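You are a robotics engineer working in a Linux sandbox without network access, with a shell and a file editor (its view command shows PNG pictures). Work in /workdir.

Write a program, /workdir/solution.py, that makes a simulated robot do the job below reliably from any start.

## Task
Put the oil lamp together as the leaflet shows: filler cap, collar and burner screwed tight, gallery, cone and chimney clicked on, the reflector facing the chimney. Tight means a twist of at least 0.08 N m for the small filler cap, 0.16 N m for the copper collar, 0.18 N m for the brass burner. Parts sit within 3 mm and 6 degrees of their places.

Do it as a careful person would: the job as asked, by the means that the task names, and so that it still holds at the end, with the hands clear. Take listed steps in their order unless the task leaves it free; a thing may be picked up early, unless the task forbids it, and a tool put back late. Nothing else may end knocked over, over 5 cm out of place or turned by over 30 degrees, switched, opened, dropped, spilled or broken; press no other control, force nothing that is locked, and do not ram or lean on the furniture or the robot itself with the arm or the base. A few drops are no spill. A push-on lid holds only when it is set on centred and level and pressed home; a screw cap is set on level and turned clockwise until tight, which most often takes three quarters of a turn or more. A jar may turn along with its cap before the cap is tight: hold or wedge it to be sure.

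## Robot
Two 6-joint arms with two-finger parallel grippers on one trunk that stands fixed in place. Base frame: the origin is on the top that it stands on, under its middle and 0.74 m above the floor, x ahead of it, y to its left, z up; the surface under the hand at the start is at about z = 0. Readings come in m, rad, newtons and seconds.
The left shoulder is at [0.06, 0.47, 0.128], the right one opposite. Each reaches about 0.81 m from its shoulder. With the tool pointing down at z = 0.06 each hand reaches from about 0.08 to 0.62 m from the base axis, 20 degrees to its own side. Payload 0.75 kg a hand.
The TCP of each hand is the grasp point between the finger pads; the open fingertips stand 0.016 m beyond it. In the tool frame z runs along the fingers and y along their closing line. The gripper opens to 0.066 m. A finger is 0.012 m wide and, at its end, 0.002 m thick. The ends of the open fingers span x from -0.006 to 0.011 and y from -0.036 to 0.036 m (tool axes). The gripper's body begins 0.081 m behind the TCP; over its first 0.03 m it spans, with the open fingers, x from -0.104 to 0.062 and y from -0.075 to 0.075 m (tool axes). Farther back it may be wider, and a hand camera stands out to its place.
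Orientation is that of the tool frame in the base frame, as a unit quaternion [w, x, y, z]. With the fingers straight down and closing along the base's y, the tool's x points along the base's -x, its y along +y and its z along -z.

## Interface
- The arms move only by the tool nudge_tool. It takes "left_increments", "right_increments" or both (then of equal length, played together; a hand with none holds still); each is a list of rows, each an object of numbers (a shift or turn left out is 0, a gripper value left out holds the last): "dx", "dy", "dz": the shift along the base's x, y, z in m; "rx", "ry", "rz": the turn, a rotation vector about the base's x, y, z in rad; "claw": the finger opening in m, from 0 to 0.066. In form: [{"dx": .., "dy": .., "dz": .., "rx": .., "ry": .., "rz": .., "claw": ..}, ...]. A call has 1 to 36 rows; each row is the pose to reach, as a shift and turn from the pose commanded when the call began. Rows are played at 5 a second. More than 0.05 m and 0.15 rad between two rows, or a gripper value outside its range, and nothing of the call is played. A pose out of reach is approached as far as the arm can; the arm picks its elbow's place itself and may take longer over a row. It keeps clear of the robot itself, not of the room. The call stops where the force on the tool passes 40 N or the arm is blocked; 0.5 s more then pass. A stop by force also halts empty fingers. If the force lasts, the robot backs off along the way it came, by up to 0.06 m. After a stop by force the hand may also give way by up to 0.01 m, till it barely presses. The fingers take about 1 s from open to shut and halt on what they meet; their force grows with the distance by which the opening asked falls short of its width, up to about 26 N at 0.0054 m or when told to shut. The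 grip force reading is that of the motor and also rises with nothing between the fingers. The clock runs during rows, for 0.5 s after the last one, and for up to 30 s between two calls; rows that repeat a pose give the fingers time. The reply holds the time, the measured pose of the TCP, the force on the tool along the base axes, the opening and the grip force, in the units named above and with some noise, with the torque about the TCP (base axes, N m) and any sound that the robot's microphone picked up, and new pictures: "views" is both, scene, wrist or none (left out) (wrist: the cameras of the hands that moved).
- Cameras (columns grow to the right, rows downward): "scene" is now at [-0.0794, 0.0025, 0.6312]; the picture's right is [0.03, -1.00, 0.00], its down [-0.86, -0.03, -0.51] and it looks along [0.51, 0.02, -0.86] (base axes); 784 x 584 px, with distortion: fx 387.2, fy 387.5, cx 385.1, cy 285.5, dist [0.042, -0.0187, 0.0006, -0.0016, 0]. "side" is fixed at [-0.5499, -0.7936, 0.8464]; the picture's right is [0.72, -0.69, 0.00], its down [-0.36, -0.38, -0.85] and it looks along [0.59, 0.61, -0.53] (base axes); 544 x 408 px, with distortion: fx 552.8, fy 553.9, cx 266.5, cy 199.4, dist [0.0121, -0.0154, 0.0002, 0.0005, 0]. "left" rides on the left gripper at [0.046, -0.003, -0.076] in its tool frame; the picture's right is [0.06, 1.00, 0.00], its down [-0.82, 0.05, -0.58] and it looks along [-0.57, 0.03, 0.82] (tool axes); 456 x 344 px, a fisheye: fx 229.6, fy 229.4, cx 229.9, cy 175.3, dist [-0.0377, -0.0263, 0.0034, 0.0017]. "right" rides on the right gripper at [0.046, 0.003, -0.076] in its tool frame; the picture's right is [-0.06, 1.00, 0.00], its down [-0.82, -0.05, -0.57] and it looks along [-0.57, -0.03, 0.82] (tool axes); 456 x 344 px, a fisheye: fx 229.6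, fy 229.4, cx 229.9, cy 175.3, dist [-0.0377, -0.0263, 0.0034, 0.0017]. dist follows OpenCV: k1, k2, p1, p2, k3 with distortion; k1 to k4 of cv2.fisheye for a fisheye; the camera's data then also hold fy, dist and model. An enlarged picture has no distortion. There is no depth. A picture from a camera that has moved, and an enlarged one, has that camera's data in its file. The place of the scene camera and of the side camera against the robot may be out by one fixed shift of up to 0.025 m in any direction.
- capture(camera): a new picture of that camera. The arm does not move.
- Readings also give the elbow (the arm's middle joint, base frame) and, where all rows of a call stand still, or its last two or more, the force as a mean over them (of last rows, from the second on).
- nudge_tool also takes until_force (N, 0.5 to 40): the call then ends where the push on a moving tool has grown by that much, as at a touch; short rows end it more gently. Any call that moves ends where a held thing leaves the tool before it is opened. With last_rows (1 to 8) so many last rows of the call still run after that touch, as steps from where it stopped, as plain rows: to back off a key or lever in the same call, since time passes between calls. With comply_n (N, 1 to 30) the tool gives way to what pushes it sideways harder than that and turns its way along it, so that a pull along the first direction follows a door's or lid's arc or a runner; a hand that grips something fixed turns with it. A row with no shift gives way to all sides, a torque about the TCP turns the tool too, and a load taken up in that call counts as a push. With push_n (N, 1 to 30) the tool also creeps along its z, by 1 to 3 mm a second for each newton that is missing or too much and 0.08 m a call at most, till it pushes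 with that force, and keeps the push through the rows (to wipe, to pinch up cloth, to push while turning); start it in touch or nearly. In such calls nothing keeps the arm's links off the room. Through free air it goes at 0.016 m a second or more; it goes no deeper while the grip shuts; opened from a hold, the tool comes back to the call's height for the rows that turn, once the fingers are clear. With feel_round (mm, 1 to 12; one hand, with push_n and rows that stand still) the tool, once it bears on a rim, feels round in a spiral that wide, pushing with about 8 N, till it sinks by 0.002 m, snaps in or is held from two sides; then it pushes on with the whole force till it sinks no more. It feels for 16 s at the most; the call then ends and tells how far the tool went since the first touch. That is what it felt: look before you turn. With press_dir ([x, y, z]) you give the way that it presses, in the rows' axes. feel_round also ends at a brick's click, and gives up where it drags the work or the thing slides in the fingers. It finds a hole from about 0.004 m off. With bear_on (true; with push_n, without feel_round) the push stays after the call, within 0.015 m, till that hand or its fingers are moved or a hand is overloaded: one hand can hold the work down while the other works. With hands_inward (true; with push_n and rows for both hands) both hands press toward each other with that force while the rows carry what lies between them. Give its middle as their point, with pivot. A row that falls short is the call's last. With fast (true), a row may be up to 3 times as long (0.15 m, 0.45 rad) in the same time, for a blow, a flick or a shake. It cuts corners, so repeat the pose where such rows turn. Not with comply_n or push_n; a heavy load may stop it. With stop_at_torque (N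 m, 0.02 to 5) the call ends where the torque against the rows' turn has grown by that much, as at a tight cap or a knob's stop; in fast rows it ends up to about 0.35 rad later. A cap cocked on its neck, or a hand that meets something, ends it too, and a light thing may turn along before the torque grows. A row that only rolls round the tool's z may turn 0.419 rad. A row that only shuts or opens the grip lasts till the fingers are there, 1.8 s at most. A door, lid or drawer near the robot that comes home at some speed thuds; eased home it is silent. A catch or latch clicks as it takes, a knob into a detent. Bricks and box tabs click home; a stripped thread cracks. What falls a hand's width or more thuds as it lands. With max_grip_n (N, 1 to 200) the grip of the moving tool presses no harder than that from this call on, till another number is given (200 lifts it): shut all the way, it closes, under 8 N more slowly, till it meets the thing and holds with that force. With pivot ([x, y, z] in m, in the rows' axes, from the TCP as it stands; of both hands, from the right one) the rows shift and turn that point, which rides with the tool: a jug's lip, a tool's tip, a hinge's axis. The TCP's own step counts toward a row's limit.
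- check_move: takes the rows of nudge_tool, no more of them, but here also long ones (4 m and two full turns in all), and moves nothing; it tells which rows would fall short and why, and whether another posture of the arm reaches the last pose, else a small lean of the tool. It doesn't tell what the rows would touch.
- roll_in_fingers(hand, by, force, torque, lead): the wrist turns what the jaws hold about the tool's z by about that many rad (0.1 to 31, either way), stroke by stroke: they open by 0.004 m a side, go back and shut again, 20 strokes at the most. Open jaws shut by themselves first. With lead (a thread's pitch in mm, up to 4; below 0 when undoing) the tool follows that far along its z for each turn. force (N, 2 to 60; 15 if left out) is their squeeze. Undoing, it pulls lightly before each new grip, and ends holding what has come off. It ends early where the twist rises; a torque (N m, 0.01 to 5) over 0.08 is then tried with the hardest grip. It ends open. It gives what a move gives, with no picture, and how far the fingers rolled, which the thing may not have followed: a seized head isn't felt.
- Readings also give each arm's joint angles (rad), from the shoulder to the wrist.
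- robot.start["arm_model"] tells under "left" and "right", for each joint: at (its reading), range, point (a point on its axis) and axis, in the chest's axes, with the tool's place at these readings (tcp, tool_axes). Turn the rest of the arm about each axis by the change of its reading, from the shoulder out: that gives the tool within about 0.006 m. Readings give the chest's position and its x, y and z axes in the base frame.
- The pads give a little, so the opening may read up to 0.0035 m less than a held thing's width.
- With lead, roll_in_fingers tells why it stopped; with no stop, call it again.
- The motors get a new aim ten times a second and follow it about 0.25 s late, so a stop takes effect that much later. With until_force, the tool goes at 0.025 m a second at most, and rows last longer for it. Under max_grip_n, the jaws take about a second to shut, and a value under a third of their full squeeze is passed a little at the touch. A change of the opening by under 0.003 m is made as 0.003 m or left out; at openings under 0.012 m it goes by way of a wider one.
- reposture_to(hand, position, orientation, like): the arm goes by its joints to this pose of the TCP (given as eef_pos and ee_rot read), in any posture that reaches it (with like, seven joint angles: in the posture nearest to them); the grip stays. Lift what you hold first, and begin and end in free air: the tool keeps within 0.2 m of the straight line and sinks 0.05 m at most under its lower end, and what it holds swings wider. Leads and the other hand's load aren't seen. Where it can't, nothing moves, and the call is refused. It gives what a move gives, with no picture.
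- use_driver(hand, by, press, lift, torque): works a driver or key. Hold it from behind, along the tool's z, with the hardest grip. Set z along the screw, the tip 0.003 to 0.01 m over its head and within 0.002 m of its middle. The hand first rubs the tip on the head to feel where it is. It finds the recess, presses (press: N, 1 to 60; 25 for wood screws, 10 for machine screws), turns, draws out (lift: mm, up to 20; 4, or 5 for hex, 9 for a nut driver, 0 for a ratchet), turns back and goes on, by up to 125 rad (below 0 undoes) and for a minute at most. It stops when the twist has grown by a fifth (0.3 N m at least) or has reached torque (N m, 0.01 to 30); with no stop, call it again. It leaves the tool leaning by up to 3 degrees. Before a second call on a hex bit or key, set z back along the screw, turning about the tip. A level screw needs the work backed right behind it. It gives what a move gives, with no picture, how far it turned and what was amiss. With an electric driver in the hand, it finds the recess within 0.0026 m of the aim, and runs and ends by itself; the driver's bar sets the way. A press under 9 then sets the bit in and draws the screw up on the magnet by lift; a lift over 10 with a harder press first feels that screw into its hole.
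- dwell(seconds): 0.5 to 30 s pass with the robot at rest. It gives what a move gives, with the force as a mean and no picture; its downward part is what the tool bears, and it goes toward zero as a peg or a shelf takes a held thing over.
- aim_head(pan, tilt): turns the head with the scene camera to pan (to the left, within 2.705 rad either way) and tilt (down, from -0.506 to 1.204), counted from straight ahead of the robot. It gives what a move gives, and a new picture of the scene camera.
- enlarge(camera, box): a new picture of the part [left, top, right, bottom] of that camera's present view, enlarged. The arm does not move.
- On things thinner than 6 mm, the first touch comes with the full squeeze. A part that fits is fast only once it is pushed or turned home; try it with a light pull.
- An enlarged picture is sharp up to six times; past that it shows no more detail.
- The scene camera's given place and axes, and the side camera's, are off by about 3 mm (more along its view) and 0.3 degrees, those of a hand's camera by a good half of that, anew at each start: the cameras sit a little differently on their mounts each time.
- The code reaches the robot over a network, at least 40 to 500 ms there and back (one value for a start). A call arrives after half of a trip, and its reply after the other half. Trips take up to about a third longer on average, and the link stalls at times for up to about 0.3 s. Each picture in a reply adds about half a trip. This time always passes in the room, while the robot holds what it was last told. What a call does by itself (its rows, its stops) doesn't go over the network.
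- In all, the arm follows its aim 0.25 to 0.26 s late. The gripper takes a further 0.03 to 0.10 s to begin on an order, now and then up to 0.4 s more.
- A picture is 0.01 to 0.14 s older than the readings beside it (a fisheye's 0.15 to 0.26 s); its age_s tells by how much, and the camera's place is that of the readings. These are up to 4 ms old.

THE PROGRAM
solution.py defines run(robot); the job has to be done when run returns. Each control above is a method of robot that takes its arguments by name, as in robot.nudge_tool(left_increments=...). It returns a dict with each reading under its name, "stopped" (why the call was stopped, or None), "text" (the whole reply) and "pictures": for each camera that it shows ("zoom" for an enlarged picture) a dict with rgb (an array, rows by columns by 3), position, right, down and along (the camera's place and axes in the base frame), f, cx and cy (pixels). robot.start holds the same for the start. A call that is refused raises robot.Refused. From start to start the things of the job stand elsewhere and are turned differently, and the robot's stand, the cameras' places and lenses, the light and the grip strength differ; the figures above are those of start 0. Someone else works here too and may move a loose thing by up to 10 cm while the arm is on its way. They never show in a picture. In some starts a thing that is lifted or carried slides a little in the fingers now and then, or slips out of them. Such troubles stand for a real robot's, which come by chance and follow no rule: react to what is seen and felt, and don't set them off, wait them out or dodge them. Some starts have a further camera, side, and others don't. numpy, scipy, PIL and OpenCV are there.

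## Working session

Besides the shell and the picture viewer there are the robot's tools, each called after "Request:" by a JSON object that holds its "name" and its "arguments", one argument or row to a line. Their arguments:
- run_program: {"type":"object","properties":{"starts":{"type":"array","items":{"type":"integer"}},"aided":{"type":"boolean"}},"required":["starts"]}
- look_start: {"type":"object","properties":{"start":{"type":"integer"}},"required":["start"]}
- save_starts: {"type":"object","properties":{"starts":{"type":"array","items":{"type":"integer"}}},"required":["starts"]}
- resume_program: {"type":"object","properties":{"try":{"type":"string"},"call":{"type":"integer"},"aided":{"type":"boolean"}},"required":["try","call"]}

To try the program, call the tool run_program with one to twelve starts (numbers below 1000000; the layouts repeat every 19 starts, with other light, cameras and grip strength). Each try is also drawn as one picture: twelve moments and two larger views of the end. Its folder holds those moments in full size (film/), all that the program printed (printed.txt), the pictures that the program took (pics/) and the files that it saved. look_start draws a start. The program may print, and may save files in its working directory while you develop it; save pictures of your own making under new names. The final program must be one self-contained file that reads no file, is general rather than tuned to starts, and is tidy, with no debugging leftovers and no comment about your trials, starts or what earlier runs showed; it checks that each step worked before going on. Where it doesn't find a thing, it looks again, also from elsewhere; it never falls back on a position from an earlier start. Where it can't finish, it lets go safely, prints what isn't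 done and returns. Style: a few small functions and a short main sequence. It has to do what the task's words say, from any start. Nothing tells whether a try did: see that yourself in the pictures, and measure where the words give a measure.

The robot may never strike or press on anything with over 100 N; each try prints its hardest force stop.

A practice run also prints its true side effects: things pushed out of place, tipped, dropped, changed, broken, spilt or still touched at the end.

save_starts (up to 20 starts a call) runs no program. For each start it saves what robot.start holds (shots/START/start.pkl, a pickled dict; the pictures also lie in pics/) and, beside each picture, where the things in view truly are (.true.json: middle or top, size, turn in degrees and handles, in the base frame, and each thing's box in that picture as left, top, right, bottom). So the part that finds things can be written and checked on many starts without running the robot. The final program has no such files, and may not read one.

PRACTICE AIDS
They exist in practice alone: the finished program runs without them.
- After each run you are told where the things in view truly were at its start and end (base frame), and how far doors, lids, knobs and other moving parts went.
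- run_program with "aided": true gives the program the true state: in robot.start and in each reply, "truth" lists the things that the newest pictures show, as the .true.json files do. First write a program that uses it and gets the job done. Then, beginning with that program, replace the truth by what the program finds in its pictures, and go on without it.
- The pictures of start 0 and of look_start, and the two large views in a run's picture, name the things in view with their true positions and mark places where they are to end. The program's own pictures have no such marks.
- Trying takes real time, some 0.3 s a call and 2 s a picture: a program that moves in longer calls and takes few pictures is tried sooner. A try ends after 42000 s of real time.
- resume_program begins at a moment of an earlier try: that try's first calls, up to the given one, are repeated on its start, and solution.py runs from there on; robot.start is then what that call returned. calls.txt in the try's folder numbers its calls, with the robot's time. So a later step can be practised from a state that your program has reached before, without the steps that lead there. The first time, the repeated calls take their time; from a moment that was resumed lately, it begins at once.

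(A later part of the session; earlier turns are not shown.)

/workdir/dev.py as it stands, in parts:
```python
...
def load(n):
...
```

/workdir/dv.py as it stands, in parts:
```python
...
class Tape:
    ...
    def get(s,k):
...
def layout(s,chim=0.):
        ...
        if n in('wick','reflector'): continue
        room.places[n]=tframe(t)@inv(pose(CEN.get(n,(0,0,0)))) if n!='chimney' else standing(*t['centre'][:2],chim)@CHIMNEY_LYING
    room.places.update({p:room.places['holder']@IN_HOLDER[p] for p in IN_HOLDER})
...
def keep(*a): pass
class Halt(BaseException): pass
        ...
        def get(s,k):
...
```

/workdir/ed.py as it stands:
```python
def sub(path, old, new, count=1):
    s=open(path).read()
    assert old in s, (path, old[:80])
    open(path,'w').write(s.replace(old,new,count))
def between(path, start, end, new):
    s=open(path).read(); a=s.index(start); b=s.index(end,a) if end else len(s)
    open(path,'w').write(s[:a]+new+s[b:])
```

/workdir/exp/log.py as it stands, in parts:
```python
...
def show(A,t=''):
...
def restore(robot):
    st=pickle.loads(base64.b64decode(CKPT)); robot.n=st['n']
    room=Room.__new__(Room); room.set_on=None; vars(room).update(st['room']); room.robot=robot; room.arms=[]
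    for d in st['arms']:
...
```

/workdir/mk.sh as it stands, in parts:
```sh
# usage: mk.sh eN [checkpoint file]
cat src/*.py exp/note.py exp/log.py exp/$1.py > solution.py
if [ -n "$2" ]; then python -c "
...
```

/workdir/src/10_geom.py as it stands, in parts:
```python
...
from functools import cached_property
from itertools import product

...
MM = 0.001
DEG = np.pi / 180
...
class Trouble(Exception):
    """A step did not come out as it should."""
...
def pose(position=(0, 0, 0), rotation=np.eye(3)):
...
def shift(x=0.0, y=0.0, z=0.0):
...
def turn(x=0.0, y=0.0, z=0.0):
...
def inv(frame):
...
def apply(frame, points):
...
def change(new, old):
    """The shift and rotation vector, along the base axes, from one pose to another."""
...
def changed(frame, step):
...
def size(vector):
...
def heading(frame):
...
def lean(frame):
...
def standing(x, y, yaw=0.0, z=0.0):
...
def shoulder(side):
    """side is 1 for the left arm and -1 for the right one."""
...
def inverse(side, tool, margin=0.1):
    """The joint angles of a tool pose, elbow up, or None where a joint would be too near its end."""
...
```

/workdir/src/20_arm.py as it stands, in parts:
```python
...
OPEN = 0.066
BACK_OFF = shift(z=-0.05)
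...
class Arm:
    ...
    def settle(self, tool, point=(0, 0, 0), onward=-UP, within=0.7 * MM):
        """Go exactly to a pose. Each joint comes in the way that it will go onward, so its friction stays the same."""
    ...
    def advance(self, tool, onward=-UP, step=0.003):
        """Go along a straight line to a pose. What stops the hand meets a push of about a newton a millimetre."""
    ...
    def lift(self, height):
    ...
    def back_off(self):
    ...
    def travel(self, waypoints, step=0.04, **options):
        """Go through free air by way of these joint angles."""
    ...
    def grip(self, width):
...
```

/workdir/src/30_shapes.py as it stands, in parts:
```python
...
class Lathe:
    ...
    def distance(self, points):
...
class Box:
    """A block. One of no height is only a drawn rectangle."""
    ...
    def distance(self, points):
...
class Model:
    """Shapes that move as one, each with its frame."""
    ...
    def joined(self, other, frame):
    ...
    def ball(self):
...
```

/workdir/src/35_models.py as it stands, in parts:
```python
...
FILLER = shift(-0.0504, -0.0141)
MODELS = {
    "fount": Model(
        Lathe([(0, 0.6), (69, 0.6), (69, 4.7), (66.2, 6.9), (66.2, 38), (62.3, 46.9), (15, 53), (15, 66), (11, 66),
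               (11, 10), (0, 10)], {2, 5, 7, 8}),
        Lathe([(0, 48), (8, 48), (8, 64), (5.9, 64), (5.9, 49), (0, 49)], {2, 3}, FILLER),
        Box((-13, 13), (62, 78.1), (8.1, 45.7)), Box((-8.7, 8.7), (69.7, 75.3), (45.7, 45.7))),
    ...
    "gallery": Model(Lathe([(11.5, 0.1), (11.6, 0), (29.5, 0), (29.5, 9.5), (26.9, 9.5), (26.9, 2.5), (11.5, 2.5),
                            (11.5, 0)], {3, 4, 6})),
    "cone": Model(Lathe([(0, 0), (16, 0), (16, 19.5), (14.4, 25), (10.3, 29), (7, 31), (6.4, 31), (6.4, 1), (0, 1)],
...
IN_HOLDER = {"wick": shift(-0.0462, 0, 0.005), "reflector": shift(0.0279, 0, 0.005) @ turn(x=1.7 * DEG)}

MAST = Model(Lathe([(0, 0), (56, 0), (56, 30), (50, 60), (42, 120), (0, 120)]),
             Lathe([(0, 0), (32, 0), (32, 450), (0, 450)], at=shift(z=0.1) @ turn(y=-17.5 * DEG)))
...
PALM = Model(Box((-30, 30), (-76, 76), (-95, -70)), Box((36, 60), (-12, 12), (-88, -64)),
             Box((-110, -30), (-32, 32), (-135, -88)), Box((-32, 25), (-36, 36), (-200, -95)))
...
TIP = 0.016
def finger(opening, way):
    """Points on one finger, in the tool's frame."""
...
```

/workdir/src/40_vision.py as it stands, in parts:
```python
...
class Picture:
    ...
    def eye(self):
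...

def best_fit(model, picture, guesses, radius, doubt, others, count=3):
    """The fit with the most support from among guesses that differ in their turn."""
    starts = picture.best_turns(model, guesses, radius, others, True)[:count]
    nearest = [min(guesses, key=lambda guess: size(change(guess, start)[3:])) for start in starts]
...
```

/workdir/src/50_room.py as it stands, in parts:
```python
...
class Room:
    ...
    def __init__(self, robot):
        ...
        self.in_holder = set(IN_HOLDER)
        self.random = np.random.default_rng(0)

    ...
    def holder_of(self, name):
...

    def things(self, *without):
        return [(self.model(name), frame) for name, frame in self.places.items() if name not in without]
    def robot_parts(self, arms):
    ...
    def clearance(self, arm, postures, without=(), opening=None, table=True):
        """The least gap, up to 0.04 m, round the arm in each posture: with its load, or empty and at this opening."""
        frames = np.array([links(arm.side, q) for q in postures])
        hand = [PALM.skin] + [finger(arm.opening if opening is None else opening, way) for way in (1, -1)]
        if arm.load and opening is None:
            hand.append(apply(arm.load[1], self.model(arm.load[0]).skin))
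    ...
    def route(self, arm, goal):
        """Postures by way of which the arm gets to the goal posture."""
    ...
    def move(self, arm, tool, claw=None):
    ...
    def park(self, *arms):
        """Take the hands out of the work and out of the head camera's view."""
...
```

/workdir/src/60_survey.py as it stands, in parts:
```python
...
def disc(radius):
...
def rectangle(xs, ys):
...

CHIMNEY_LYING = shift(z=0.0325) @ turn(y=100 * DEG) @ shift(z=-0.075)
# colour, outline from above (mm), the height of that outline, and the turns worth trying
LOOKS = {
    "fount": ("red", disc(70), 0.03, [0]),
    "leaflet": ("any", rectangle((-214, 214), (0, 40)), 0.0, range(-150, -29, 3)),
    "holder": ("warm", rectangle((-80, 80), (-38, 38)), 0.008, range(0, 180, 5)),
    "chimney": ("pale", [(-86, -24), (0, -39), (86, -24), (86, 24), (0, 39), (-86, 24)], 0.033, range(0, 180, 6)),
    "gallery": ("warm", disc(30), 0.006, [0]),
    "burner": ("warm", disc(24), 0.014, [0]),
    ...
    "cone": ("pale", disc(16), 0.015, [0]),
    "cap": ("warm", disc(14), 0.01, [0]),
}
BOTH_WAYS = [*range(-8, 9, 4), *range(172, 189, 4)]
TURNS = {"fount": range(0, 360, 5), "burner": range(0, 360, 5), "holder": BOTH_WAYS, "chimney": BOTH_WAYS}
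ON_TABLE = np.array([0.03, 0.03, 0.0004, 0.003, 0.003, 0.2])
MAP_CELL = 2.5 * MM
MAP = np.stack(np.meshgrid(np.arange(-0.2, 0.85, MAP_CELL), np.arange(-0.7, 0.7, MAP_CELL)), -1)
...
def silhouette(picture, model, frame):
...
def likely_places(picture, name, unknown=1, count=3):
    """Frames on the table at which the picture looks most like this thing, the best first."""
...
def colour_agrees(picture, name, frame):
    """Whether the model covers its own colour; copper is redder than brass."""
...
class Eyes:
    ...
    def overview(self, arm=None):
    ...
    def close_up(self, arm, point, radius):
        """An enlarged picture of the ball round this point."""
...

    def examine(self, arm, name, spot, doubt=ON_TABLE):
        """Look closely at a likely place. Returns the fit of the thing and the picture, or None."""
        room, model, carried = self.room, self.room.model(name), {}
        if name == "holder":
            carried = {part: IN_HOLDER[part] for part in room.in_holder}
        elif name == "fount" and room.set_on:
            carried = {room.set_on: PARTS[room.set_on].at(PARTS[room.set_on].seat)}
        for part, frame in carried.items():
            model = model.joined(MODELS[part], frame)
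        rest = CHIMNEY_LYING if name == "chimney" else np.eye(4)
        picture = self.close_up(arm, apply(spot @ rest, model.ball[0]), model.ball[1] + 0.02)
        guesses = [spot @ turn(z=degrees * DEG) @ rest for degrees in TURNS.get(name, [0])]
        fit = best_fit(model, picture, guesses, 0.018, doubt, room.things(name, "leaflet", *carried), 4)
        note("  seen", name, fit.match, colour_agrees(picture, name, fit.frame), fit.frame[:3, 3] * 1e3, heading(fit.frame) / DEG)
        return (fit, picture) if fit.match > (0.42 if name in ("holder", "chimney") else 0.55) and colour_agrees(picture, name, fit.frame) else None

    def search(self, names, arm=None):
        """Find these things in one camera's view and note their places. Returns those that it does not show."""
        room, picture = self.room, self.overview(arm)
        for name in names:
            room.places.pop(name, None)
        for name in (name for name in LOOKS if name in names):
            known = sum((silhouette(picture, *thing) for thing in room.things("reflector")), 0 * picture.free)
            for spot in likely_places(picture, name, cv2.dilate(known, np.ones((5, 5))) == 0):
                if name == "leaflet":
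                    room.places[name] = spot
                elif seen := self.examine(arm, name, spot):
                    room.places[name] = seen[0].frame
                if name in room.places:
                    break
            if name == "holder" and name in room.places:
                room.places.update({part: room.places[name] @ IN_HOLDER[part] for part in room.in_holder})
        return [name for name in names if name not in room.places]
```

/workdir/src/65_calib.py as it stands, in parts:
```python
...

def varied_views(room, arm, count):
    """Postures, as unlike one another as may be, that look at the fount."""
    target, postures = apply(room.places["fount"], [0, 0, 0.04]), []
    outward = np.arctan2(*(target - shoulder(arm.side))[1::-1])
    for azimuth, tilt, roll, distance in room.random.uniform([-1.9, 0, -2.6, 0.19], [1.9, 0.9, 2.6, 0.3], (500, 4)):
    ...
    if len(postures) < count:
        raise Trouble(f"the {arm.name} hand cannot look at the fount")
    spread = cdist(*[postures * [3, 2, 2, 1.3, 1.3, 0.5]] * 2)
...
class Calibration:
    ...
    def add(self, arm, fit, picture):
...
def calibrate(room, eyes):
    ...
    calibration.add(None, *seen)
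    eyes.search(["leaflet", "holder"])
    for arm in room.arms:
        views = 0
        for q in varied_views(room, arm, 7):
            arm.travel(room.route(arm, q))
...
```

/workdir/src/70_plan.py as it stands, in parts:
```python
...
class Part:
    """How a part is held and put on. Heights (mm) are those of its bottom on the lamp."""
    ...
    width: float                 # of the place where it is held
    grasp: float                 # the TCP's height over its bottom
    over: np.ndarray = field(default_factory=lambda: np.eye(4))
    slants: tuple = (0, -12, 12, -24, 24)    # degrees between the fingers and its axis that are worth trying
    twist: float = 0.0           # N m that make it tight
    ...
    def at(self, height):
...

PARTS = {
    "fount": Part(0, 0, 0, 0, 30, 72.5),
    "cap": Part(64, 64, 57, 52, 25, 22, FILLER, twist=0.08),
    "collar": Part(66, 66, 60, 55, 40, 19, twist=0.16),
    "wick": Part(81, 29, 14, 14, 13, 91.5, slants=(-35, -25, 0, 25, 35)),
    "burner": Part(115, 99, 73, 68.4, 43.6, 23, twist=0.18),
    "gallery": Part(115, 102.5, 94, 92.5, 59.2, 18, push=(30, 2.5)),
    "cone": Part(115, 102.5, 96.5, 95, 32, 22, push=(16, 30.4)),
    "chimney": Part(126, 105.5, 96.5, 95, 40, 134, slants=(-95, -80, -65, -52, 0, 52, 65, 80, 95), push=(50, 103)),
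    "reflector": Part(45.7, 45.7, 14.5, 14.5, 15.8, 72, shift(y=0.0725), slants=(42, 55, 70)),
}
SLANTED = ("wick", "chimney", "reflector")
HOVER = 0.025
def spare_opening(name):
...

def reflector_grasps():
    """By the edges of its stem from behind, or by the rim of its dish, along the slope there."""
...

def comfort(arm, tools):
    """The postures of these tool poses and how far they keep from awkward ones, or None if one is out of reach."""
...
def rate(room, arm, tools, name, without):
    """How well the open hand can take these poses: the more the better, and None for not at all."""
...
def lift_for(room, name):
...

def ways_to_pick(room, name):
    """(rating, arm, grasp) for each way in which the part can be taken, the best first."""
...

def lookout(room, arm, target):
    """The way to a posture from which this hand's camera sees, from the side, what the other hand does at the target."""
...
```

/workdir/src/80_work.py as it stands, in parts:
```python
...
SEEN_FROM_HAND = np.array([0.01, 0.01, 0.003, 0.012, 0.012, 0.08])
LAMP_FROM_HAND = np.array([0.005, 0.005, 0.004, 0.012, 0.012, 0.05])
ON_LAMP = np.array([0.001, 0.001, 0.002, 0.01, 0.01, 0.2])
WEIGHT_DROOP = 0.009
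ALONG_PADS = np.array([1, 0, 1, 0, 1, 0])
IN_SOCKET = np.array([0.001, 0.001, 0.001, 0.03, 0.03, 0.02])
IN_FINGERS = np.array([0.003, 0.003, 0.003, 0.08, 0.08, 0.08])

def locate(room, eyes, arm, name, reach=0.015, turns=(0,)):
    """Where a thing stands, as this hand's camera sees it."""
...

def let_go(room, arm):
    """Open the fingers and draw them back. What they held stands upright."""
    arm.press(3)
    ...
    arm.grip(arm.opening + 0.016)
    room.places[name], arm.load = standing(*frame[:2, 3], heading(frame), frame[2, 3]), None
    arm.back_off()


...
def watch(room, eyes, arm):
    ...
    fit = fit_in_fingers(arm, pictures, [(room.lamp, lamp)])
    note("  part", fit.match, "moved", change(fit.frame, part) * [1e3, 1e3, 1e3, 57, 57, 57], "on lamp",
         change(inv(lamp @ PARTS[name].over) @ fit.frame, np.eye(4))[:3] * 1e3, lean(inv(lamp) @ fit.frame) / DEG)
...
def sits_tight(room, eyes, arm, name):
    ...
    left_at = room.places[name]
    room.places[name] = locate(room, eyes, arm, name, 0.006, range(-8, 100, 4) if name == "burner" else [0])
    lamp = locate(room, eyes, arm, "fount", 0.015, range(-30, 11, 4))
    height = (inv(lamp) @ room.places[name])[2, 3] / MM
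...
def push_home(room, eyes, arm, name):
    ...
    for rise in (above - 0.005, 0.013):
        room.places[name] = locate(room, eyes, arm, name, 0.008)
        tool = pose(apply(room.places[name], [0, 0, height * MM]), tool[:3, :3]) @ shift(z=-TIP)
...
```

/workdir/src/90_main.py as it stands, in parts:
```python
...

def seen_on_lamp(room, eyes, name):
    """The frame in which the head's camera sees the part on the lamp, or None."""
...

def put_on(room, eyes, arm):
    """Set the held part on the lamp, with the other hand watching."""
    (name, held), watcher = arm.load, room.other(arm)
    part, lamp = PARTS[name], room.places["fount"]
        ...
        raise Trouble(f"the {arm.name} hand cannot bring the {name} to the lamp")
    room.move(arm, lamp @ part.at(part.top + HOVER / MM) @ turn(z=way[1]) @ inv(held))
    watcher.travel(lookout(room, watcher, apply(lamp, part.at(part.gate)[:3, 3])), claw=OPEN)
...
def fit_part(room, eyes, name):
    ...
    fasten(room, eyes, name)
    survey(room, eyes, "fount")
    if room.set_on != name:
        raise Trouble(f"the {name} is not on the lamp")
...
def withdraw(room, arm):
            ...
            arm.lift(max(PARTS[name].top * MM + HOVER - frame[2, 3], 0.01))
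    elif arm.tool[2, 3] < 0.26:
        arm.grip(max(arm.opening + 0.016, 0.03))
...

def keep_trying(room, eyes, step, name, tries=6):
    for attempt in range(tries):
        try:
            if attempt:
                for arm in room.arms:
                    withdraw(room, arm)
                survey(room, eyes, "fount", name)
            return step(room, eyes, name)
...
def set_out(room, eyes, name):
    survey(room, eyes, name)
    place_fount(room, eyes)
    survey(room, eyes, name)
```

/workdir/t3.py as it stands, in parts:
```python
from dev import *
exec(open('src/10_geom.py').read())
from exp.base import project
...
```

```bash
cd /workdir && cat > e1.py <<'E'
from ed import *
V='src/40_vision.py'; W='src/80_work.py'; A='src/20_arm.py'; PL='src/70_plan.py'; S='src/60_survey.py'; M='src/90_main.py'; MO='src/35_models.py'; R='src/50_room.py'
open(MO,'a').write('''

def hand_points(opening):
    return np.concatenate([PALM.skin, finger(opening, 1), finger(opening, -1)])


def gap_to_hand(points, narrowest, widest):
    """Roughly how far points in the tool's frame keep from its palm, and from fingers that move between two openings."""
    x, y, z = np.abs(points[:, 0]), np.abs(points[:, 1]), points[:, 2]
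    back = np.clip((TIP - z) / 0.061, 0, 1)
    fingers = np.max([x - 0.006 - 0.025 * back, narrowest / 2 - y, y - widest / 2 - 0.002 - 0.028 * back, z - TIP], 0)
    return min(fingers.min(), PALM.distance(points).min())
''')
sub(R,'''        hand = [PALM.skin] + [finger(arm.opening if opening is None else opening, way) for way in (1, -1)]
''','''        hand = [hand_points(arm.opening if opening is None else opening)]
''')
sub(R,'''        self.random =''','''        self.upset = set()               # the parts that may lie otherwise than they were laid out
        self.random =''')
sub(R,'''    def things(self''','''    def frame_of(self, name):
        arm = self.holder_of(name)
        return arm.tool @ arm.load[1] if arm else self.places[name]

    def things(self''')
sub(V,'''def best_fit(model, picture, guesses, radius, doubt, others, count=3):''','''def best_fit(model, picture, guesses, radius, doubt, others, count=3, level=True):''')
sub(V,'''radius, others, True)[:count]''','''radius, others, level)[:count]''')

# ---- planning
sub(PL,'''    grasp: float                 # the TCP's height over its bottom
''','''    grasp: float                 # the TCP's height over its bottom
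    waist: float                 # the height at which it is taken where it has fallen over
''')
between(PL,'PARTS = {','SLANTED =','''PARTS = {
    "fount": Part(0, 0, 0, 0, 30, 72.5, 60),
    "cap": Part(64, 64, 57, 52, 25, 22, 11, FILLER, twist=0.08),
    "collar": Part(66, 66, 60, 55, 40, 19, 7, twist=0.16),
    "wick": Part(81, 29, 14, 14, 13, 91.5, 86, slants=(-35, -25, 0, 25, 35)),
    "burner": Part(115, 99, 73, 68.4, 43.8, 23, 15, twist=0.18),
    "gallery": Part(115, 102.5, 94, 92.5, 59.2, 18, 5, push=(30, 2.5)),
    "cone": Part(115, 102.5, 96.5, 95, 32, 22, 11, push=(16, 30.4)),
    "chimney": Part(126, 105.5, 96.5, 95, 40, 134, 134, slants=(-65, -50, -30, 0, 30, 50, 65), push=(50, 103)),
    "reflector": Part(45.7, 45.7, 14.5, 14.5, 15.8, 72, 30, shift(y=0.0725), slants=(42, 55, 70)),
}
''')
between(PL,'def reflector_grasps','def comfort','''def grasp_at(height, spin, slant, back=0.0):
    """A tool frame that aims at the part's axis at this height (mm), slant degrees from its top."""
    return shift(z=height * MM) @ turn(z=spin) @ turn(y=np.pi + slant * DEG) @ shift(z=-back)


def reflector_grasps(fallen):
    """By the edges of its stem, or by the rim of its dish, along the slope there."""
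    part = PARTS["reflector"]
    heights, slants = ((part.grasp, part.waist), (55, 70, 90, 110)) if fallen else ((part.grasp,), part.slants)
    stem = [grasp_at(height, spin * np.pi / 2, way * slant, 0.005)
            for height, spin, way, slant in product(heights, (1, -1), (1, -1), slants)]
    rim = [shift(y=-0.009) @ grasp_at(134.5, spin, slant, 0.047) @ turn(x=-0.256 * np.cos(spin))
           for spin in (0, np.pi) for slant in (-75, -60, -45, -30, 30, 45, 60, 75)]
    return [tool for tool in stem if meets_only_waist("reflector", tool)] + rim * (not fallen)


def meets_only_waist(name, grasp):
    """Whether the hand keeps off the rest of the part, as off the burner's knob."""
    return gap_to_hand(apply(inv(grasp), MODELS[name].skin), (PARTS[name].width + 10) * MM, OPEN) > 0.003


def grasps(name, frame=np.eye(4)):
    """Tool frames, in the part's own, that hold it as it stands or lies."""
    part, tilt, spins = PARTS[name], lean(frame), np.arange(0, 360, 15) * DEG
    if name == "reflector":
        return reflector_grasps(tilt > 0.6)
    if tilt < 0.6:
        found = [grasp_at(part.grasp, spin, slant) for spin in spins for slant in part.slants]
    elif tilt > 2.7:
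        found = [grasp_at(part.waist, spin, slant, 0.006) for spin in spins for slant in (160, 180, 200)]
    else:
        spins = np.arctan2(frame[2, 1], frame[2, 0]) + np.array([0, 15, -15, 180, 195, 165]) * DEG
        found = [grasp_at(part.waist, spin, way * slant, 0.003 * (name != "chimney"))
                 for spin in spins for way in (1, -1) for slant in (52, 65, 80, 95, 110, 125, 140, 155)]
    return [grasp for grasp in found if name != "burner" or meets_only_waist(name, grasp)]


def off_the_table(name, frame, grasp):
    """The grasp, drawn back till the open fingers keep off the table, or None where they would lose their hold."""
    tool = frame @ grasp
    lowest = apply(tool, hand_points(spare_opening(name)))[:, 2].min()
    back = max((0.0005 if name == "reflector" else 0.002) - lowest, 0) / max(-tool[2, 2], 0.1)
    return grasp @ shift(z=-back) if back < (0.0105 if name in ("wick", "reflector") else 0.006) else None


''')
between(PL,'def ways_to_pick','def lookout','''def slant_of(grasp):
    return np.pi - lean(grasp)


def ways_to_pick(room, name):
    """(rating, arm, grasp) for each way in which the part can be taken, the best first."""
    frame, ways = room.places[name], []
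    possible = [off_the_table(name, frame, grasp) for grasp in grasps(name, frame)]
    for arm, grasp in product(room.arms, [grasp for grasp in possible if grasp is not None]):
        tool = frame @ grasp
        rating = rate(room, arm, [tool @ BACK_OFF, tool, shift(z=lift_for(room, name)) @ tool], name, ())
        if rating is not None:
            ways.append((rating - (name not in SLANTED) * 2 * slant_of(tool) - 2 * abs(tool[2, 1]), arm, grasp))
    return sorted(ways, key=lambda way: -way[0])


def way_to_put(room, arm, name, grasp):
    """The best turn of the part about its axis for putting it on the lamp with this grasp, and its rating."""
    part, lamp, ways = PARTS[name], room.places["fount"], []
    from_above = name not in SLANTED and slant_of(grasp) < 0.6
    for spin in (0,) if name == "reflector" else np.arange(0, 360, 20) * DEG:
        tools = [lamp @ part.at(height) @ turn(z=spin) @ grasp for height in (part.top + HOVER / MM, part.rest - 1.5)]
        rating = rate(room, arm, tools + [tools[1] @ BACK_OFF], name, ("fount",) * from_above)
        if rating is not None:
            ways.append((rating, spin))
    return max(ways, default=None)


def gap_between_hands(name, first, second):
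    openings = PARTS[name].width * MM - 0.003, spare_opening(name)
    return min(gap_to_hand(apply(inv(one) @ other, hand_points(opening)), *openings)
               for one, other in ((first, second), (second, first)) for opening in openings)


def way_to_hand_over(room, giver, name, grasp):
    """A frame for the part in the air, and a grasp by which the other hand can take it there and put it on, or None."""
    taker, ways = room.other(giver), []
    gaps = [(gap_between_hands(name, grasp, each), each) for each in grasps(name)]
    apart = sorted((pair for pair in gaps if pair[0] > 0.002), key=lambda pair: slant_of(pair[1]) - 200 * min(pair[0], 0.008))
    takes = list(islice((each for _, each in apart[:40] if way_to_put(room, taker, name, each)), 6))
    places = room.random.uniform([0.15, -0.12, 0.12], [0.45, 0.12, 0.36], (2500 * bool(takes), 3))
    for frame in (pose(place, Rotation.random(random_state=room.random).as_matrix()) for place in places):
        giving = comfort(giver, [frame @ grasp, frame @ grasp @ BACK_OFF])
        for rank, each in enumerate(takes if giving else ()):
            if taking := comfort(taker, [frame @ each, frame @ each @ BACK_OFF]):
                ways.append((giving[1] + taking[1] - 0.05 * rank, frame, each, giving[0], taking[0]))
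    for _, frame, each, giving, taking in sorted(ways, key=lambda way: -way[0])[:80]:
        if min(room.clearance(arm, q, (name,), OPEN).min() for arm, q in ((giver, giving), (taker, taking))) > 0.03:
            if min(model.distance(apply(inv(place) @ frame, MODELS[name].skin)).min() for model, place in room.things(name)) > 0.025:
                return frame, each
    return None


def plan(room, name):
    """The arm and grasp that suit the part best, where it is and on the lamp; else one from which to hand it over."""
    best, puts, ways = (-np.inf, None), {}, ways_to_pick(room, name)
    for rating, arm, grasp in ways:
        kind = (arm, *grasp[2].round(2))
        if rating > best[0] and kind not in puts:
            puts[kind] = put = way_to_put(room, arm, name, grasp)
            if put and min(rating, put[0]) > best[0]:
                best = min(rating, put[0]), (arm, grasp)
    return best[1] or next(((arm, grasp) for _, arm, grasp in ways[:24] if way_to_hand_over(room, arm, name, grasp)), None)


''')
sub('src/10_geom.py','from itertools import product','from itertools import islice, product')

# ---- handling
between(W,'def locate(','def let_go','''def locate(room, eyes, arm, name, guess, reach, turns=(0,)):
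    """Where a thing is, as this hand's camera sees it. turns are degrees about its own axis that are worth trying."""
    model, others, in_air = room.model(name), room.things(name, "leaflet"), room.holder_of(name) is not None
    doubt = IN_OTHER_HAND if in_air else SEEN_FROM_HAND * (3 if name in SLANTED else 1)
    picture = eyes.close_up(arm, apply(guess, [0, 0, model.ball[0][2]]), model.ball[1] + size(model.ball[0][:2]) + reach)
    if name in room.in_holder:
        both = model.joined(MODELS["holder"], inv(IN_HOLDER[name]))
        guess = best_fit(both, picture, [guess], reach, SEEN_FROM_HAND, room.things(name, "holder", "leaflet")).frame
        doubt, reach = IN_SOCKET, 0.001
    fit = best_fit(model, picture, [guess @ turn(z=degrees * DEG) for degrees in turns], reach, doubt, others, level=not in_air)
    note("locate", name, fit.match, change(fit.frame, guess) * [1e3, 1e3, 1e3, 57, 57, 57])
    keep("locate", [picture], [(model, fit.frame)], others)
    if fit.match < 0.45:
        raise Trouble(f"the {name} is not where it was")
    return fit.frame


def take(room, eyes, arm, name, grasp):
    """Come up to a thing, looking again on the way, and shut the fingers on it."""
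    frame = room.frame_of(name)
    room.move(arm, frame @ grasp @ BACK_OFF, claw=spare_opening(name))
    for back, reach, turns in ((0.03, 0.015, range(-60, 61, 4) if name == "burner" else [0]), (0.018, 0.006, [0])):
        frame = locate(room, eyes, arm, name, frame, reach, turns)
        tool = frame @ grasp
        arm.settle(tool @ shift(z=-back), (0, 0, TIP), tool[:3, 2], 1.2 * MM)
    arm.advance(tool, tool[:3, 2], 0.005)
    short = apply(inv(arm.tool), tool[:3, 3])[2]
    if short > 0.008:
        raise Trouble(f"the fingers do not get round the {name}")
    if short > 0.002 and -arm.force @ tool[:3, 2] < 10:
        arm.advance(tool @ shift(z=short), tool[:3, 2])
    note("at grasp", change(tool, arm.tool)[:3] * 1000, arm.force)
    arm.grip(0)
    note("grip", name, arm.opening)
    room.upset.add(name)
    if not -6.5 < arm.opening / MM - PARTS[name].width < 2 and not (name == "reflector" and grasp[2, 3] > 0.12):
        raise Trouble(f"the fingers did not shut on the {name}")
    arm.load = name, changed(np.eye(4), change(inv(arm.tool) @ tool, np.eye(4)) * ALONG_PADS) @ inv(grasp)
    room.places.pop(name, None)


def hand_over(room, eyes, giver):
    """Pass the held part to the other hand, which is returned."""
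    (name, held), taker = giver.load, room.other(giver)
    way = way_to_hand_over(room, giver, name, inv(held))
    if not way:
        raise Trouble(f"no hand can bring the {name} to the lamp")
    room.move(giver, way[0] @ inv(held))
    middle, radius = MODELS[name].ball
    picture = eyes.close_up(giver, apply(room.frame_of(name), middle), radius + 0.015)
    fit = fit_in_fingers(giver, [picture], [])
    note("HAND OVER", fit.match); keep("over", [picture], [(MODELS[name], fit.frame)], [])
    giver.load = name, inv(giver.tool) @ fit.frame
    take(room, eyes, taker, name, way[1])
    giver.load = None
    giver.grip(giver.opening + 0.016)
    giver.back_off()
    room.park(giver)
    return taker


''')
sub(W,'IN_SOCKET =','''IN_OTHER_HAND = np.array([0.006, 0.006, 0.006, 0.04, 0.04, 0.04])
IN_SOCKET =''')
sub(W,'locate(room, eyes, arm, name, 0.006, range(-8','locate(room, eyes, arm, name, left_at, 0.006, range(-8')
sub(W,'locate(room, eyes, arm, "fount", 0.015,','locate(room, eyes, arm, "fount", room.places["fount"], 0.015,')
sub(W,'locate(room, eyes, arm, name, 0.008)','locate(room, eyes, arm, name, room.places[name], 0.008)')
sub(W,'''    note("  part", fit.match, "moved", change(fit.frame, part) *''','''    note("  part", fit.match, "moved", change(inv(arm.tool) @ fit.frame, held) *''')
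between(M,'    (name, held), watcher','    room.move(arm, lamp','''    if not way_to_put(room, arm, arm.load[0], inv(arm.load[1])):
        arm = hand_over(room, eyes, arm)
    (name, held), watcher = arm.load, room.other(arm)
    part, lamp = PARTS[name], room.places["fount"]
    way = way_to_put(room, arm, name, inv(held))
    if not way:
        raise Trouble(f"the {arm.name} hand cannot bring the {name} to the lamp")
''')
sub('exp/log.py','room.set_on=None;','room.set_on=None; room.upset=set();')
E
python e1.py; cat t13.py
```

```text
from dv import *
import time
def note(*a): print('cost %.2f'%a[1],end=' ')
for s in range(19):
    room=layout(s); f0=room.places['fount']; t=time.time(); g,h=work_place(room)
    ok=None
    for r,arm,grasp in ways_to_pick(room,'fount'):
        way = [changed(f0, change(g, f0) * k) @ grasp for k in np.linspace(0, 1, 8)]
        rr=rate(room, arm, way + [way[-1] @ BACK_OFF], "fount", ())
        if rr is not None: ok=(arm.name,round(r,2),round(rr,2),round(lean(grasp@turn(y=np.pi))/DEG)); break
    room.places['fount']=g; res=[]
    for n in PARTS:
        if n=='fount': continue
        p=plan(room,n); res.append(n[:3]+':'+(p[0].name[0]+'%d'%round(lean(p[1]@turn(y=np.pi))/DEG) if p else 'NONE'))
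        room.places.pop(n); room.in_holder.discard(n); room.lamp=room.lamp.joined(MODELS[n],PARTS[n].at(PARTS[n].seat))
    print('%2d'%s,f0[:2,3],'%4d'%(heading(f0)/DEG),'->',g[:2,3],h,ok,' '.join(res),'%.0fs'%(time.time()-t))
```

```bash
cd /workdir && cat > e1.py <<'E'
from ed import *
S='src/60_survey.py'; MO='src/35_models.py'; M='src/90_main.py'
sub(MO,'''MAST = Model(''','''
def lying(name, x=0, y=0):
    """The frame of a part that is tipped by these degrees and lies on the table, its middle over the origin."""
    model, tipped = MODELS[name], turn(x * DEG, y * DEG)
    middle = apply(tipped, [0, 0, model.ball[0][2]])
    return shift(-middle[0], -middle[1], -apply(tipped, model.skin)[:, 2].min()) @ tipped


FALLEN = {name: [lying(name, y=angle) for angle in angles] for name, angles in {
    "cap": (90, 180), "collar": (90, 118.5, 180), "burner": (90, 135, 180), "gallery": (180,), "cone": (90,),
    "wick": (85, 100)}.items()}
FALLEN["reflector"] = [turn(z=np.pi / 2) @ lying("reflector", x=angle) for angle in (87, -90)]

MAST = Model(''')
E
python e1.py; cat > t18.py <<'E'
from dv import *
import time,sys
def note(*a): pass
rng=np.random.default_rng(1)
for n in sys.argv[1:]:
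  for k,rest in enumerate(FALLEN.get(n,[CHIMNEY_LYING])):
    res=[]; t=time.time()
    for trial in range(10):
        room=layout(0); room.places['fount']=standing(.246,-.004,-45*DEG)
        for m in list(PARTS)[1:]:
            room.places.pop(m); room.in_holder.discard(m)
            if m==n: break
            room.lamp=room.lamp.joined(MODELS[m],PARTS[m].at(PARTS[m].seat))
        while 1:
            f=standing(rng.uniform(.1,.42),rng.uniform(-.35,.35),rng.uniform(-3.14,3.14))@rest
            if n=='burner' and k<2: f=f@turn(z=rng.choice([-59,59])*DEG)
            if min(m.distance(apply(inv(p)@f,MODELS[n].skin)).min() for m,p in room.things()+room.robot_parts([]))>.015: break
        room.places[n]=f
        p=plan(room,n)
        res.append('NONE%d'%len(ways_to_pick(room,n)) if not p else p[0].name[0]+'%d'%round(slant_of(p[1])/DEG)+('' if way_to_put(room,p[0],n,p[1]) else 'H'))
    print(n,round(lean(rest)/DEG),' '.join(res),'%.1fs'%((time.time()-t)/10),flush=True)
E
(python t18.py cap collar cone gallery > /tmp/a.txt 2>&1 &) ; python t18.py burner wick reflector chimney; sleep 20; cat /tmp/a.txt
```

```text
Traceback (most recent call last):
  File "/workdir/t18.py", line 19, in <module>
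    p=plan(room,n)
  File "/workdir/src/70_plan.py", line 170, in plan
    puts[kind] = put = way_to_put(room, arm, name, grasp)
                       ~~~~~~~~~~^^^^^^^^^^^^^^^^^^^^^^^^
  File "/workdir/src/70_plan.py", line 133, in way_to_put
    rating = rate(room, arm, tools + [tools[1] @ BACK_OFF], name, ("fount",) * from_above)
                                                                  ~~~~~~~~~~~^~~~~~~~~~~~
TypeError: can't multiply sequence by non-int of type 'numpy.bool'Traceback (most recent call last):
  File "/workdir/t18.py", line 19, in <module>
    p=plan(room,n)
  File "/workdir/src/70_plan.py", line 170, in plan
    puts[kind] = put = way_to_put(room, arm, name, grasp)
                       ~~~~~~~~~~^^^^^^^^^^^^^^^^^^^^^^^^
  File "/workdir/src/70_plan.py", line 133, in way_to_put
    rating = rate(room, arm, tools + [tools[1] @ BACK_OFF], name, ("fount",) * from_above)
                                                                  ~~~~~~~~~~~^~~~~~~~~~~~
TypeError: can't multiply sequence by non-int of type 'numpy.bool'
```

```bash
cd /workdir && sed -i 's/("fount",) \* from_above)/("fount",) if from_above else ())/; s/+ rim \* (not fallen)/+ ([] if fallen else rim)/' src/70_plan.py; (python t18.py cap collar cone gallery > /tmp/a.txt 2>&1 &) ; python t18.py burner wick reflector chimney; sleep 20; cat /tmp/a.txt
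```

```text
burner 90 l110H l65 r80 l65 r80 r80 l155H NONE0 l65 r80 0.3s
burner 135 l140H l140H l125H l110H r140H r110H l140H r140H l155H l140H 0.9s
burner 180 r180H l160H r180H r180H l160H l180H l180H r180H l180H r180H 1.0s
wick 85 r52 l52 l52 r65 r65 NONE4 l52 r80 r52 r80 0.4s
wick 100 NONE7 l80 NONE0 l65 r65 NONE4 NONE2 NONE8 NONE4 r65 0.4s
reflector 87 l70H r55H r90H l55 l70H r70H r90H l90H r90H r90H 0.3s
reflector 90 r90H r90H r90H l90H l90H l90H r90H r90H r90H l90H 0.4s
chimney 100 l65 l110 r65 r80 l65 r65 r110 NONE0 r65 r65 0.3s
cap 90 NONE4 NONE6 NONE3 r52 r52 NONE0 l80 NONE0 r65 NONE3 0.4s
cap 180 r160H r180H l180H r180H l180H l180H r180H l180H l180H r180H 0.7s
collar 90 l110H l65 r110H r65 l110H r110H l52 NONE0 r52 r65 0.7s
collar 118 l110H l125H l110H r110H l110H l155H r125H r125H r125H l125H 1.1s
collar 180 r180H r180H r180H l180H r180H r180H r180H r180H r180H l180H 1.0s
cone 90 l125H r125H l125H NONE8 r125H r125H r125H r125H r125H NONE0 1.3s
gallery 180 NONE0 NONE0 NONE0 NONE0 NONE0 NONE0 NONE0 NONE0 NONE0 NONE0 0.0s
```

```bash
cd /workdir && cat > e1.py <<'E'
from ed import *
S='src/60_survey.py'; MO='src/35_models.py'; M='src/90_main.py'; PL='src/70_plan.py'; W='src/80_work.py'; C='src/65_calib.py'; R='src/50_room.py'
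between(MO,'\ndef lying(','MAST =','''

def lying(name, tip, spin=0):
    """The frame of a part that is spun about its axis, tipped over and laid on the table, its middle over the origin."""
    model, turned = MODELS[name], turn(y=tip * DEG) @ turn(z=spin * DEG)
    middle = apply(turned, [0, 0, model.ball[0][2]])
    return shift(-middle[0], -middle[1], -apply(turned, model.skin)[:, 2].min()) @ turned


FALLEN = {name: [lying(name, *angles) for angles in ways] for name, ways in {
    "cap": [(90,), (180,)], "collar": [(90,), (118.5,), (180,)], "gallery": [(180,)], "cone": [(90,)],
    "burner": [(90, 59), (90, -59), (135, 45), (135, -45), (180,)], "wick": [(85,), (100,)],
    "reflector": [(90, -90), (87, 90)]}.items()}

''')
sub(MO,'''                            (11.5, 0)], {3, 4, 6})),''','''                            (11.5, 0)], {3, 4, 6}),
                     *(Box((25.6, 26.8), (-4, 4), (9.5, 13), turn(z=k * np.pi / 4)) for k in range(0))),''') if 0 else None
sub(PL,'''        found = [grasp_at(part.waist, spin, slant, 0.006) for''','''        found = [grasp_at(part.waist, spin, slant, 0.005) for''')
sub(PL,'''    return grasp @ shift(z=-back) if back < (0.0105 if name in ("wick", "reflector") else 0.006) else None''',
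'''    return grasp @ shift(z=-back) if back < (0.005 if lean(frame) < 0.6 or name == "chimney" else 0.01) else None''')
sub(PL,'def lookout(','''def spots_for(room, arm, name, grasp, rests):
    """Frames in free places of the table at which this grasp can set the part down, lying like one of the rests."""
    things = room.things(name) + room.robot_parts([])
    for (x, y, yaw), rest in product(room.random.uniform([0.1, -0.38, -np.pi], [0.42, 0.38, np.pi], (300, 3)), rests):
        frame = standing(x, y, yaw) @ shift(*-rest[:2, 3]) @ rest
        tool, skin = frame @ grasp, apply(frame, MODELS[name].skin)
        if (min(model.distance(apply(inv(place), skin)).min() for model, place in things) > 0.035
                and rate(room, arm, [tool @ BACK_OFF, tool, shift(z=0.05) @ tool], name, ()) is not None):
            yield frame


def way_to_move(room, name):
    """An arm, a grasp and a new frame for a part that cannot be put on from where it lies."""
    here = room.places[name]
    for _, arm, grasp in ways_to_pick(room, name)[:3]:
        for frame in islice(spots_for(room, arm, name, grasp, [here]), 8):
            room.places[name] = frame
            helps = plan(room, name)
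            room.places[name] = here
            if helps:
                return arm, grasp, frame
    raise Trouble(f"no hand can take the {name}")


def lookout(''')
sub(W,'''    """Open the fingers and draw them back. What they held stands upright."""''','''    """Open the fingers and draw them back."""''')
sub(W,'''    room.places[name], arm.load = standing(*frame[:2, 3], heading(frame), frame[2, 3]), None
    arm.back_off()
''','''    room.places[name] = standing(*frame[:2, 3], heading(frame), frame[2, 3]) if lean(frame) < 0.3 else frame
    arm.load = None
    arm.back_off()


def put_down(room, arm, frame):
    tool = frame @ inv(arm.load[1])
    room.move(arm, shift(z=0.05) @ tool)
    arm.settle(shift(z=0.04) @ tool, within=1.5 * MM)
    arm.advance(tool)
    let_go(room, arm)
''')
sub(W,'''    room.upset.add(name)
''','')
# ---- survey
sub(S,'''    "gallery": ("warm"''','''    "reflector": ("any", [(-92, -9), (-8, -9), (8, -38), (42, -51), (78, -37), (93, 0), (78, 37), (42, 51), (8, 38), (-8, 9),
                          (-92, 9)], 0.006, range(0, 360, 6)),
    "gallery": ("warm"''')
sub(S,'''    "cap": ("warm", disc(14), 0.01, [0]),
''','''    "cap": ("warm", disc(14), 0.01, [0]),
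    "wick": ("any", rectangle((-51, 51), (-8, 8)), 0.008, range(0, 180, 6)),
''')
sub(S,'''CHIMNEY_LYING = shift(z=0.0325) @ turn(y=100 * DEG) @ shift(z=-0.075)
''','''LAID_OUT = {"chimney": [lying("chimney", 100)], "wick": [], "reflector": []}
''')
sub(S,'''TURNS = {"fount": range(0, 360, 5), "burner": range(0, 360, 5), "holder": BOTH_WAYS, "chimney": BOTH_WAYS}''',
'''TURNS = {"fount": range(0, 360, 5), "burner": range(0, 360, 6), **dict.fromkeys(("holder", "chimney", "wick", "reflector"), BOTH_WAYS)}''')
between(S,'    def examine(',None,'''    def examine(self, arm, name, spot, doubt=ON_TABLE):
        """Look closely at a likely place. Returns the fit of the thing and the picture, or None."""
        room, model, carried = self.room, self.room.model(name), {}
        if name == "holder":
            carried = {part: IN_HOLDER[part] for part in room.in_holder - room.upset}
        elif name == "fount" and room.set_on:
            carried = {room.set_on: PARTS[room.set_on].at(PARTS[room.set_on].seat)}
        for part, frame in carried.items():
            model = model.joined(MODELS[part], frame)
        rests = LAID_OUT.get(name, [np.eye(4)]) + (FALLEN.get(name, []) if name in room.upset else [])
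        picture, fits = self.close_up(arm, apply(spot @ rests[0], model.ball[0]), model.ball[1] + 0.02), []
        for rest in rests:
            turns = TURNS.get(name, range(0, 360, 10) if abs(rest[2, 2]) < 0.9 else [0])
            fits.append(best_fit(model, picture, [spot @ turn(z=degrees * DEG) @ rest for degrees in turns], 0.018, doubt,
                                 room.things(name, "leaflet", *carried), 4))
        fit = max(fits, key=lambda each: each.support)
        note("  seen", name, fit.match, colour_agrees(picture, name, fit.frame), fit.frame[:3, 3] * 1e3, heading(fit.frame) / DEG, lean(fit.frame) / DEG, [round(f.support) for f in fits])
        if len(rests) > 1: keep("seen", [picture], [(model, fit.frame)], [])
        return (fit, picture) if fit.match > (0.42 if name in ("holder", "chimney") else 0.55) and colour_agrees(picture, name, fit.frame) else None

    def confirm(self, arm, name, guess):
        """The frame in which a part is seen at its place on the lamp or in the holder, or None."""
        model, others = MODELS[name], self.room.things(name, "leaflet")
        picture = self.close_up(arm, apply(guess, model.ball[0]), model.ball[1] + 0.02)
        guesses = [guess @ turn(z=degrees * DEG) for degrees in (TURNS[name] if name == "burner" else [0])]
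        fit = best_fit(model, picture, guesses, 0.004, IN_PLACE, others)
        note("in place", name, fit.match, change(fit.frame, guess) * [1e3, 1e3, 1e3, 57, 57, 57])
        keep("confirm", [picture], [(model, fit.frame)], others)
        return fit.frame if fit.match > 0.45 else None

    def find(self, arm, picture, name):
        """The frame of a thing in one camera's view, or None."""
        room = self.room
        if name in IN_HOLDER:
            socket = room.places["holder"] @ IN_HOLDER[name] if "holder" in room.places else None
            if name not in room.upset:
                return socket
            room.in_holder.discard(name)
            if socket is not None and self.confirm(arm, name, socket) is not None:
                room.in_holder.add(name)
                return socket
        known = sum((silhouette(picture, *thing) for thing in room.things("reflector")), 0 * picture.free)
        for spot in likely_places(picture, name, cv2.dilate(known, np.ones((5, 5))) == 0):
            if name == "leaflet":
                return spot
            if seen := self.examine(arm, name, spot):
                return seen[0].frame
        return None

    def search(self, names, arm=None):
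        """Find these things in one camera's view and note their places. Returns those that it does not show."""
        picture, before = self.overview(arm), {name: self.room.places.pop(name, None) for name in names}
        missing = []
        for name in sorted(names, key=lambda name: (name in self.room.upset & set(FALLEN), name not in IN_HOLDER and name not in ("fount", "leaflet", "holder"), list(LOOKS).index(name))):
            frame = self.find(arm, picture, name)
            if frame is None:
                missing.append(name)
            else:
                self.room.places[name] = frame
        self.room.places.update({name: before[name] for name in missing if before[name] is not None})
        return missing
''')
sub(S,'''sorted(names, key=lambda name: (name in self.room.upset & set(FALLEN), name not in IN_HOLDER and name not in ("fount", "leaflet", "holder"), list(LOOKS).index(name)))''',
'''sorted((name for name in LOOKS if name in names), key=lambda name: name in FALLEN and name in self.room.upset)''')
between(S,'''    "chimney": ("pale"''','''    "gallery": ("warm"''','''    "reflector": ("any", [(-92, -9), (-8, -9), (8, -38), (42, -51), (78, -37), (93, 0), (78, 37), (42, 51), (8, 38), (-8, 9),
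                          (-92, 9)], 0.006, range(0, 360, 6)),
    "wick": ("any", rectangle((-51, 51), (-8, 8)), 0.008, range(0, 180, 6)),
    "chimney": ("pale", [(-86, -24), (0, -39), (86, -24), (86, 24), (0, 39), (-86, 24)], 0.033, range(0, 180, 6)),
''')
sub(S,'''    "cap": ("warm", disc(14), 0.01, [0]),
    "wick": ("any", rectangle((-51, 51), (-8, 8)), 0.008, range(0, 180, 6)),
''','''    "cap": ("warm", disc(14), 0.01, [0]),
''')
sub(S,'MAP_CELL =','''IN_PLACE = np.array([0.001, 0.001, 0.002, 0.01, 0.01, 0.2])
MAP_CELL =''')
sub(W,'ON_LAMP = np.array([0.001, 0.001, 0.002, 0.01, 0.01, 0.2])\n','')
sub(C,'eyes.search(["leaflet", "holder"])','eyes.search(["leaflet", "holder", *IN_HOLDER])')
sub(C,'''def varied_views(room, arm, count):
    """Postures, as unlike one another as may be, that look at the fount."""
    target, postures = apply(room.places["fount"], [0, 0, 0.04]), []
    outward = np.arctan2(*(target - shoulder(arm.side))[1::-1])''','''def varied_views(room, arm, target, count):
    """Postures, as unlike one another as may be, that look at the target."""
    outward, postures = np.arctan2(*(target - shoulder(arm.side))[1::-1]), []''')
sub(C,'cannot look at the fount','has no place to look from')
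sub(C,'varied_views(room, arm, 7)','varied_views(room, arm, apply(room.places["fount"], [0, 0, 0.04]), 7)')
between(M,'def seen_on_lamp','def put_on','''def look_around(room, eyes, name):
    """Search for a thing with the hands' cameras. Returns whether it was found."""
    for (x, y), arm in product(((0.36, 0.1), (0.1, 0.16), (0.34, 0.42)), room.arms):
        with suppress(Trouble):
            for q in varied_views(room, arm, np.array([x, y * arm.side, 0]), 2):
                arm.travel(room.route(arm, q))
                if not eyes.search([name], arm):
                    room.park()
                    return True
        room.park()
    return False


def find_on_lamp(room, eyes, name):
    frame = eyes.confirm(None, name, room.places["fount"] @ PARTS[name].at(PARTS[name].seat))
    if frame is not None:
        room.places[name], room.set_on = frame, name
    return frame is not None


def survey(room, eyes, part):
    """With the hands out of the way, find everything that is neither held nor fast. The fount and this part have to show."""
    room.park()
    room.places.pop(room.set_on, None)
    missing = eyes.search([name for name in LOOKS if name not in (room.set_on, *room.mounted) and not room.holder_of(name)])
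    note("missing", missing)
    if "fount" in missing and not look_around(room, eyes, "fount"):
        raise Trouble("the fount is not to be seen")
    if room.set_on == part and not find_on_lamp(room, eyes, part):
        room.set_on = None
        missing.append(part)
    if part in missing and part != "fount":
        room.upset.add(part)
        if eyes.search([part]) and not find_on_lamp(room, eyes, part) and not look_around(room, eyes, part):
            raise Trouble(f"the {part} is not to be seen")


def lift_out(room, eyes, arm, name, grasp):
    room.came_from = room.places[name]
    take(room, eyes, arm, name, grasp)
    height = lift_for(room, name)
    room.in_holder.discard(name)
    arm.lift(height)


def pick_up(room, eyes, name):
    """Lift the part, if need be after laying it elsewhere. Returns the arm that holds it."""
    planned = name in room.places and plan(room, name)
    if not planned and name in room.places:
        arm, grasp, frame = way_to_move(room, name)
        note("MOVE", name, frame[:3, 3])
        lift_out(room, eyes, arm, name, grasp)
        put_down(room, arm, frame)
        survey(room, eyes, name)
        planned = plan(room, name)
    if not planned:
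        raise Trouble(f"no hand can take the {name}")
    arm, grasp = planned
    note("PICK", name, arm.name, slant_of(grasp) / DEG)
    lift_out(room, eyes, arm, name, grasp)
    return arm


''')
sub(M,'''    survey(room, eyes, "fount")
    if room.set_on''','''    survey(room, eyes, name)
    if room.set_on''')
sub(M,'survey(room, eyes, "fount", name)','survey(room, eyes, name)')
sub(M,'''            if attempt:
''','''            if attempt:
                room.upset.add(name)
''')
between(M,'    elif arm.tool[2, 3] < 0.26','def keep_trying','''    elif (back := inverse(arm.side, arm.tool @ BACK_OFF, 0.02)) is not None:
        here, there = room.clearance(arm, [arm.q, back])
        if here < 0.03 and there >= min(here, 0.01):
            arm.grip(max(arm.opening + 0.016, 0.03))
            arm.back_off()


''')
sub(R,'''        self.random =''','''        self.came_from = np.eye(4)       # where the part that was lifted last lay
        self.random =''')
sub('dv.py','@CHIMNEY_LYING','@LAID_OUT["chimney"][0]')
sub('t18.py','[CHIMNEY_LYING]','LAID_OUT["chimney"]')
sub('t18.py',"            if n=='burner' and k<2: f=f@turn(z=rng.choice([-59,59])*DEG)\n","")
E
python e1.py; python -c "
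from dv import *
print(LAID_OUT['chimney'][0]); print([ (n,[round(lean(f)/DEG) for f in v],[round(apply(f,MODELS[n].ball[0])[2]*1e3) for f in v]) for n,v in FALLEN.items()])
for f in FALLEN['reflector']: print(apply(f,[[0,0,0],[0,0,.11],[0,-.0103,.1345],[0,-.0103,.1844]])*1e3)"
```

```text
[[-0.17  0.    0.98 -0.07]
 [ 0.    1.    0.    0.  ]
 [-0.98  0.   -0.17  0.05]
 [ 0.    0.    0.    1.  ]]
[('cap', [90, 180], [12, 10]), ('collar', [90, 118, 180], [20, 17, 13]), ('gallery', [180], [5]), ('cone', [90], [16]), ('burner', [90, 90, 135, 135, 180], [20, 20, 18, 18, 17]), ('wick', [85, 100], [10, 14]), ('reflector', [90, 87], [6, 6])]
[[-92.2   0.    1.8]
 [ 17.8   0.    1.8]
 [ 42.3  -0.   12.1]
 [ 92.2  -0.   12.1]]
[[-92.07   0.     5.86]
 [ 17.78   0.    11.62]
 [ 42.78  -0.     2.61]
 [ 92.61  -0.     5.22]]
```

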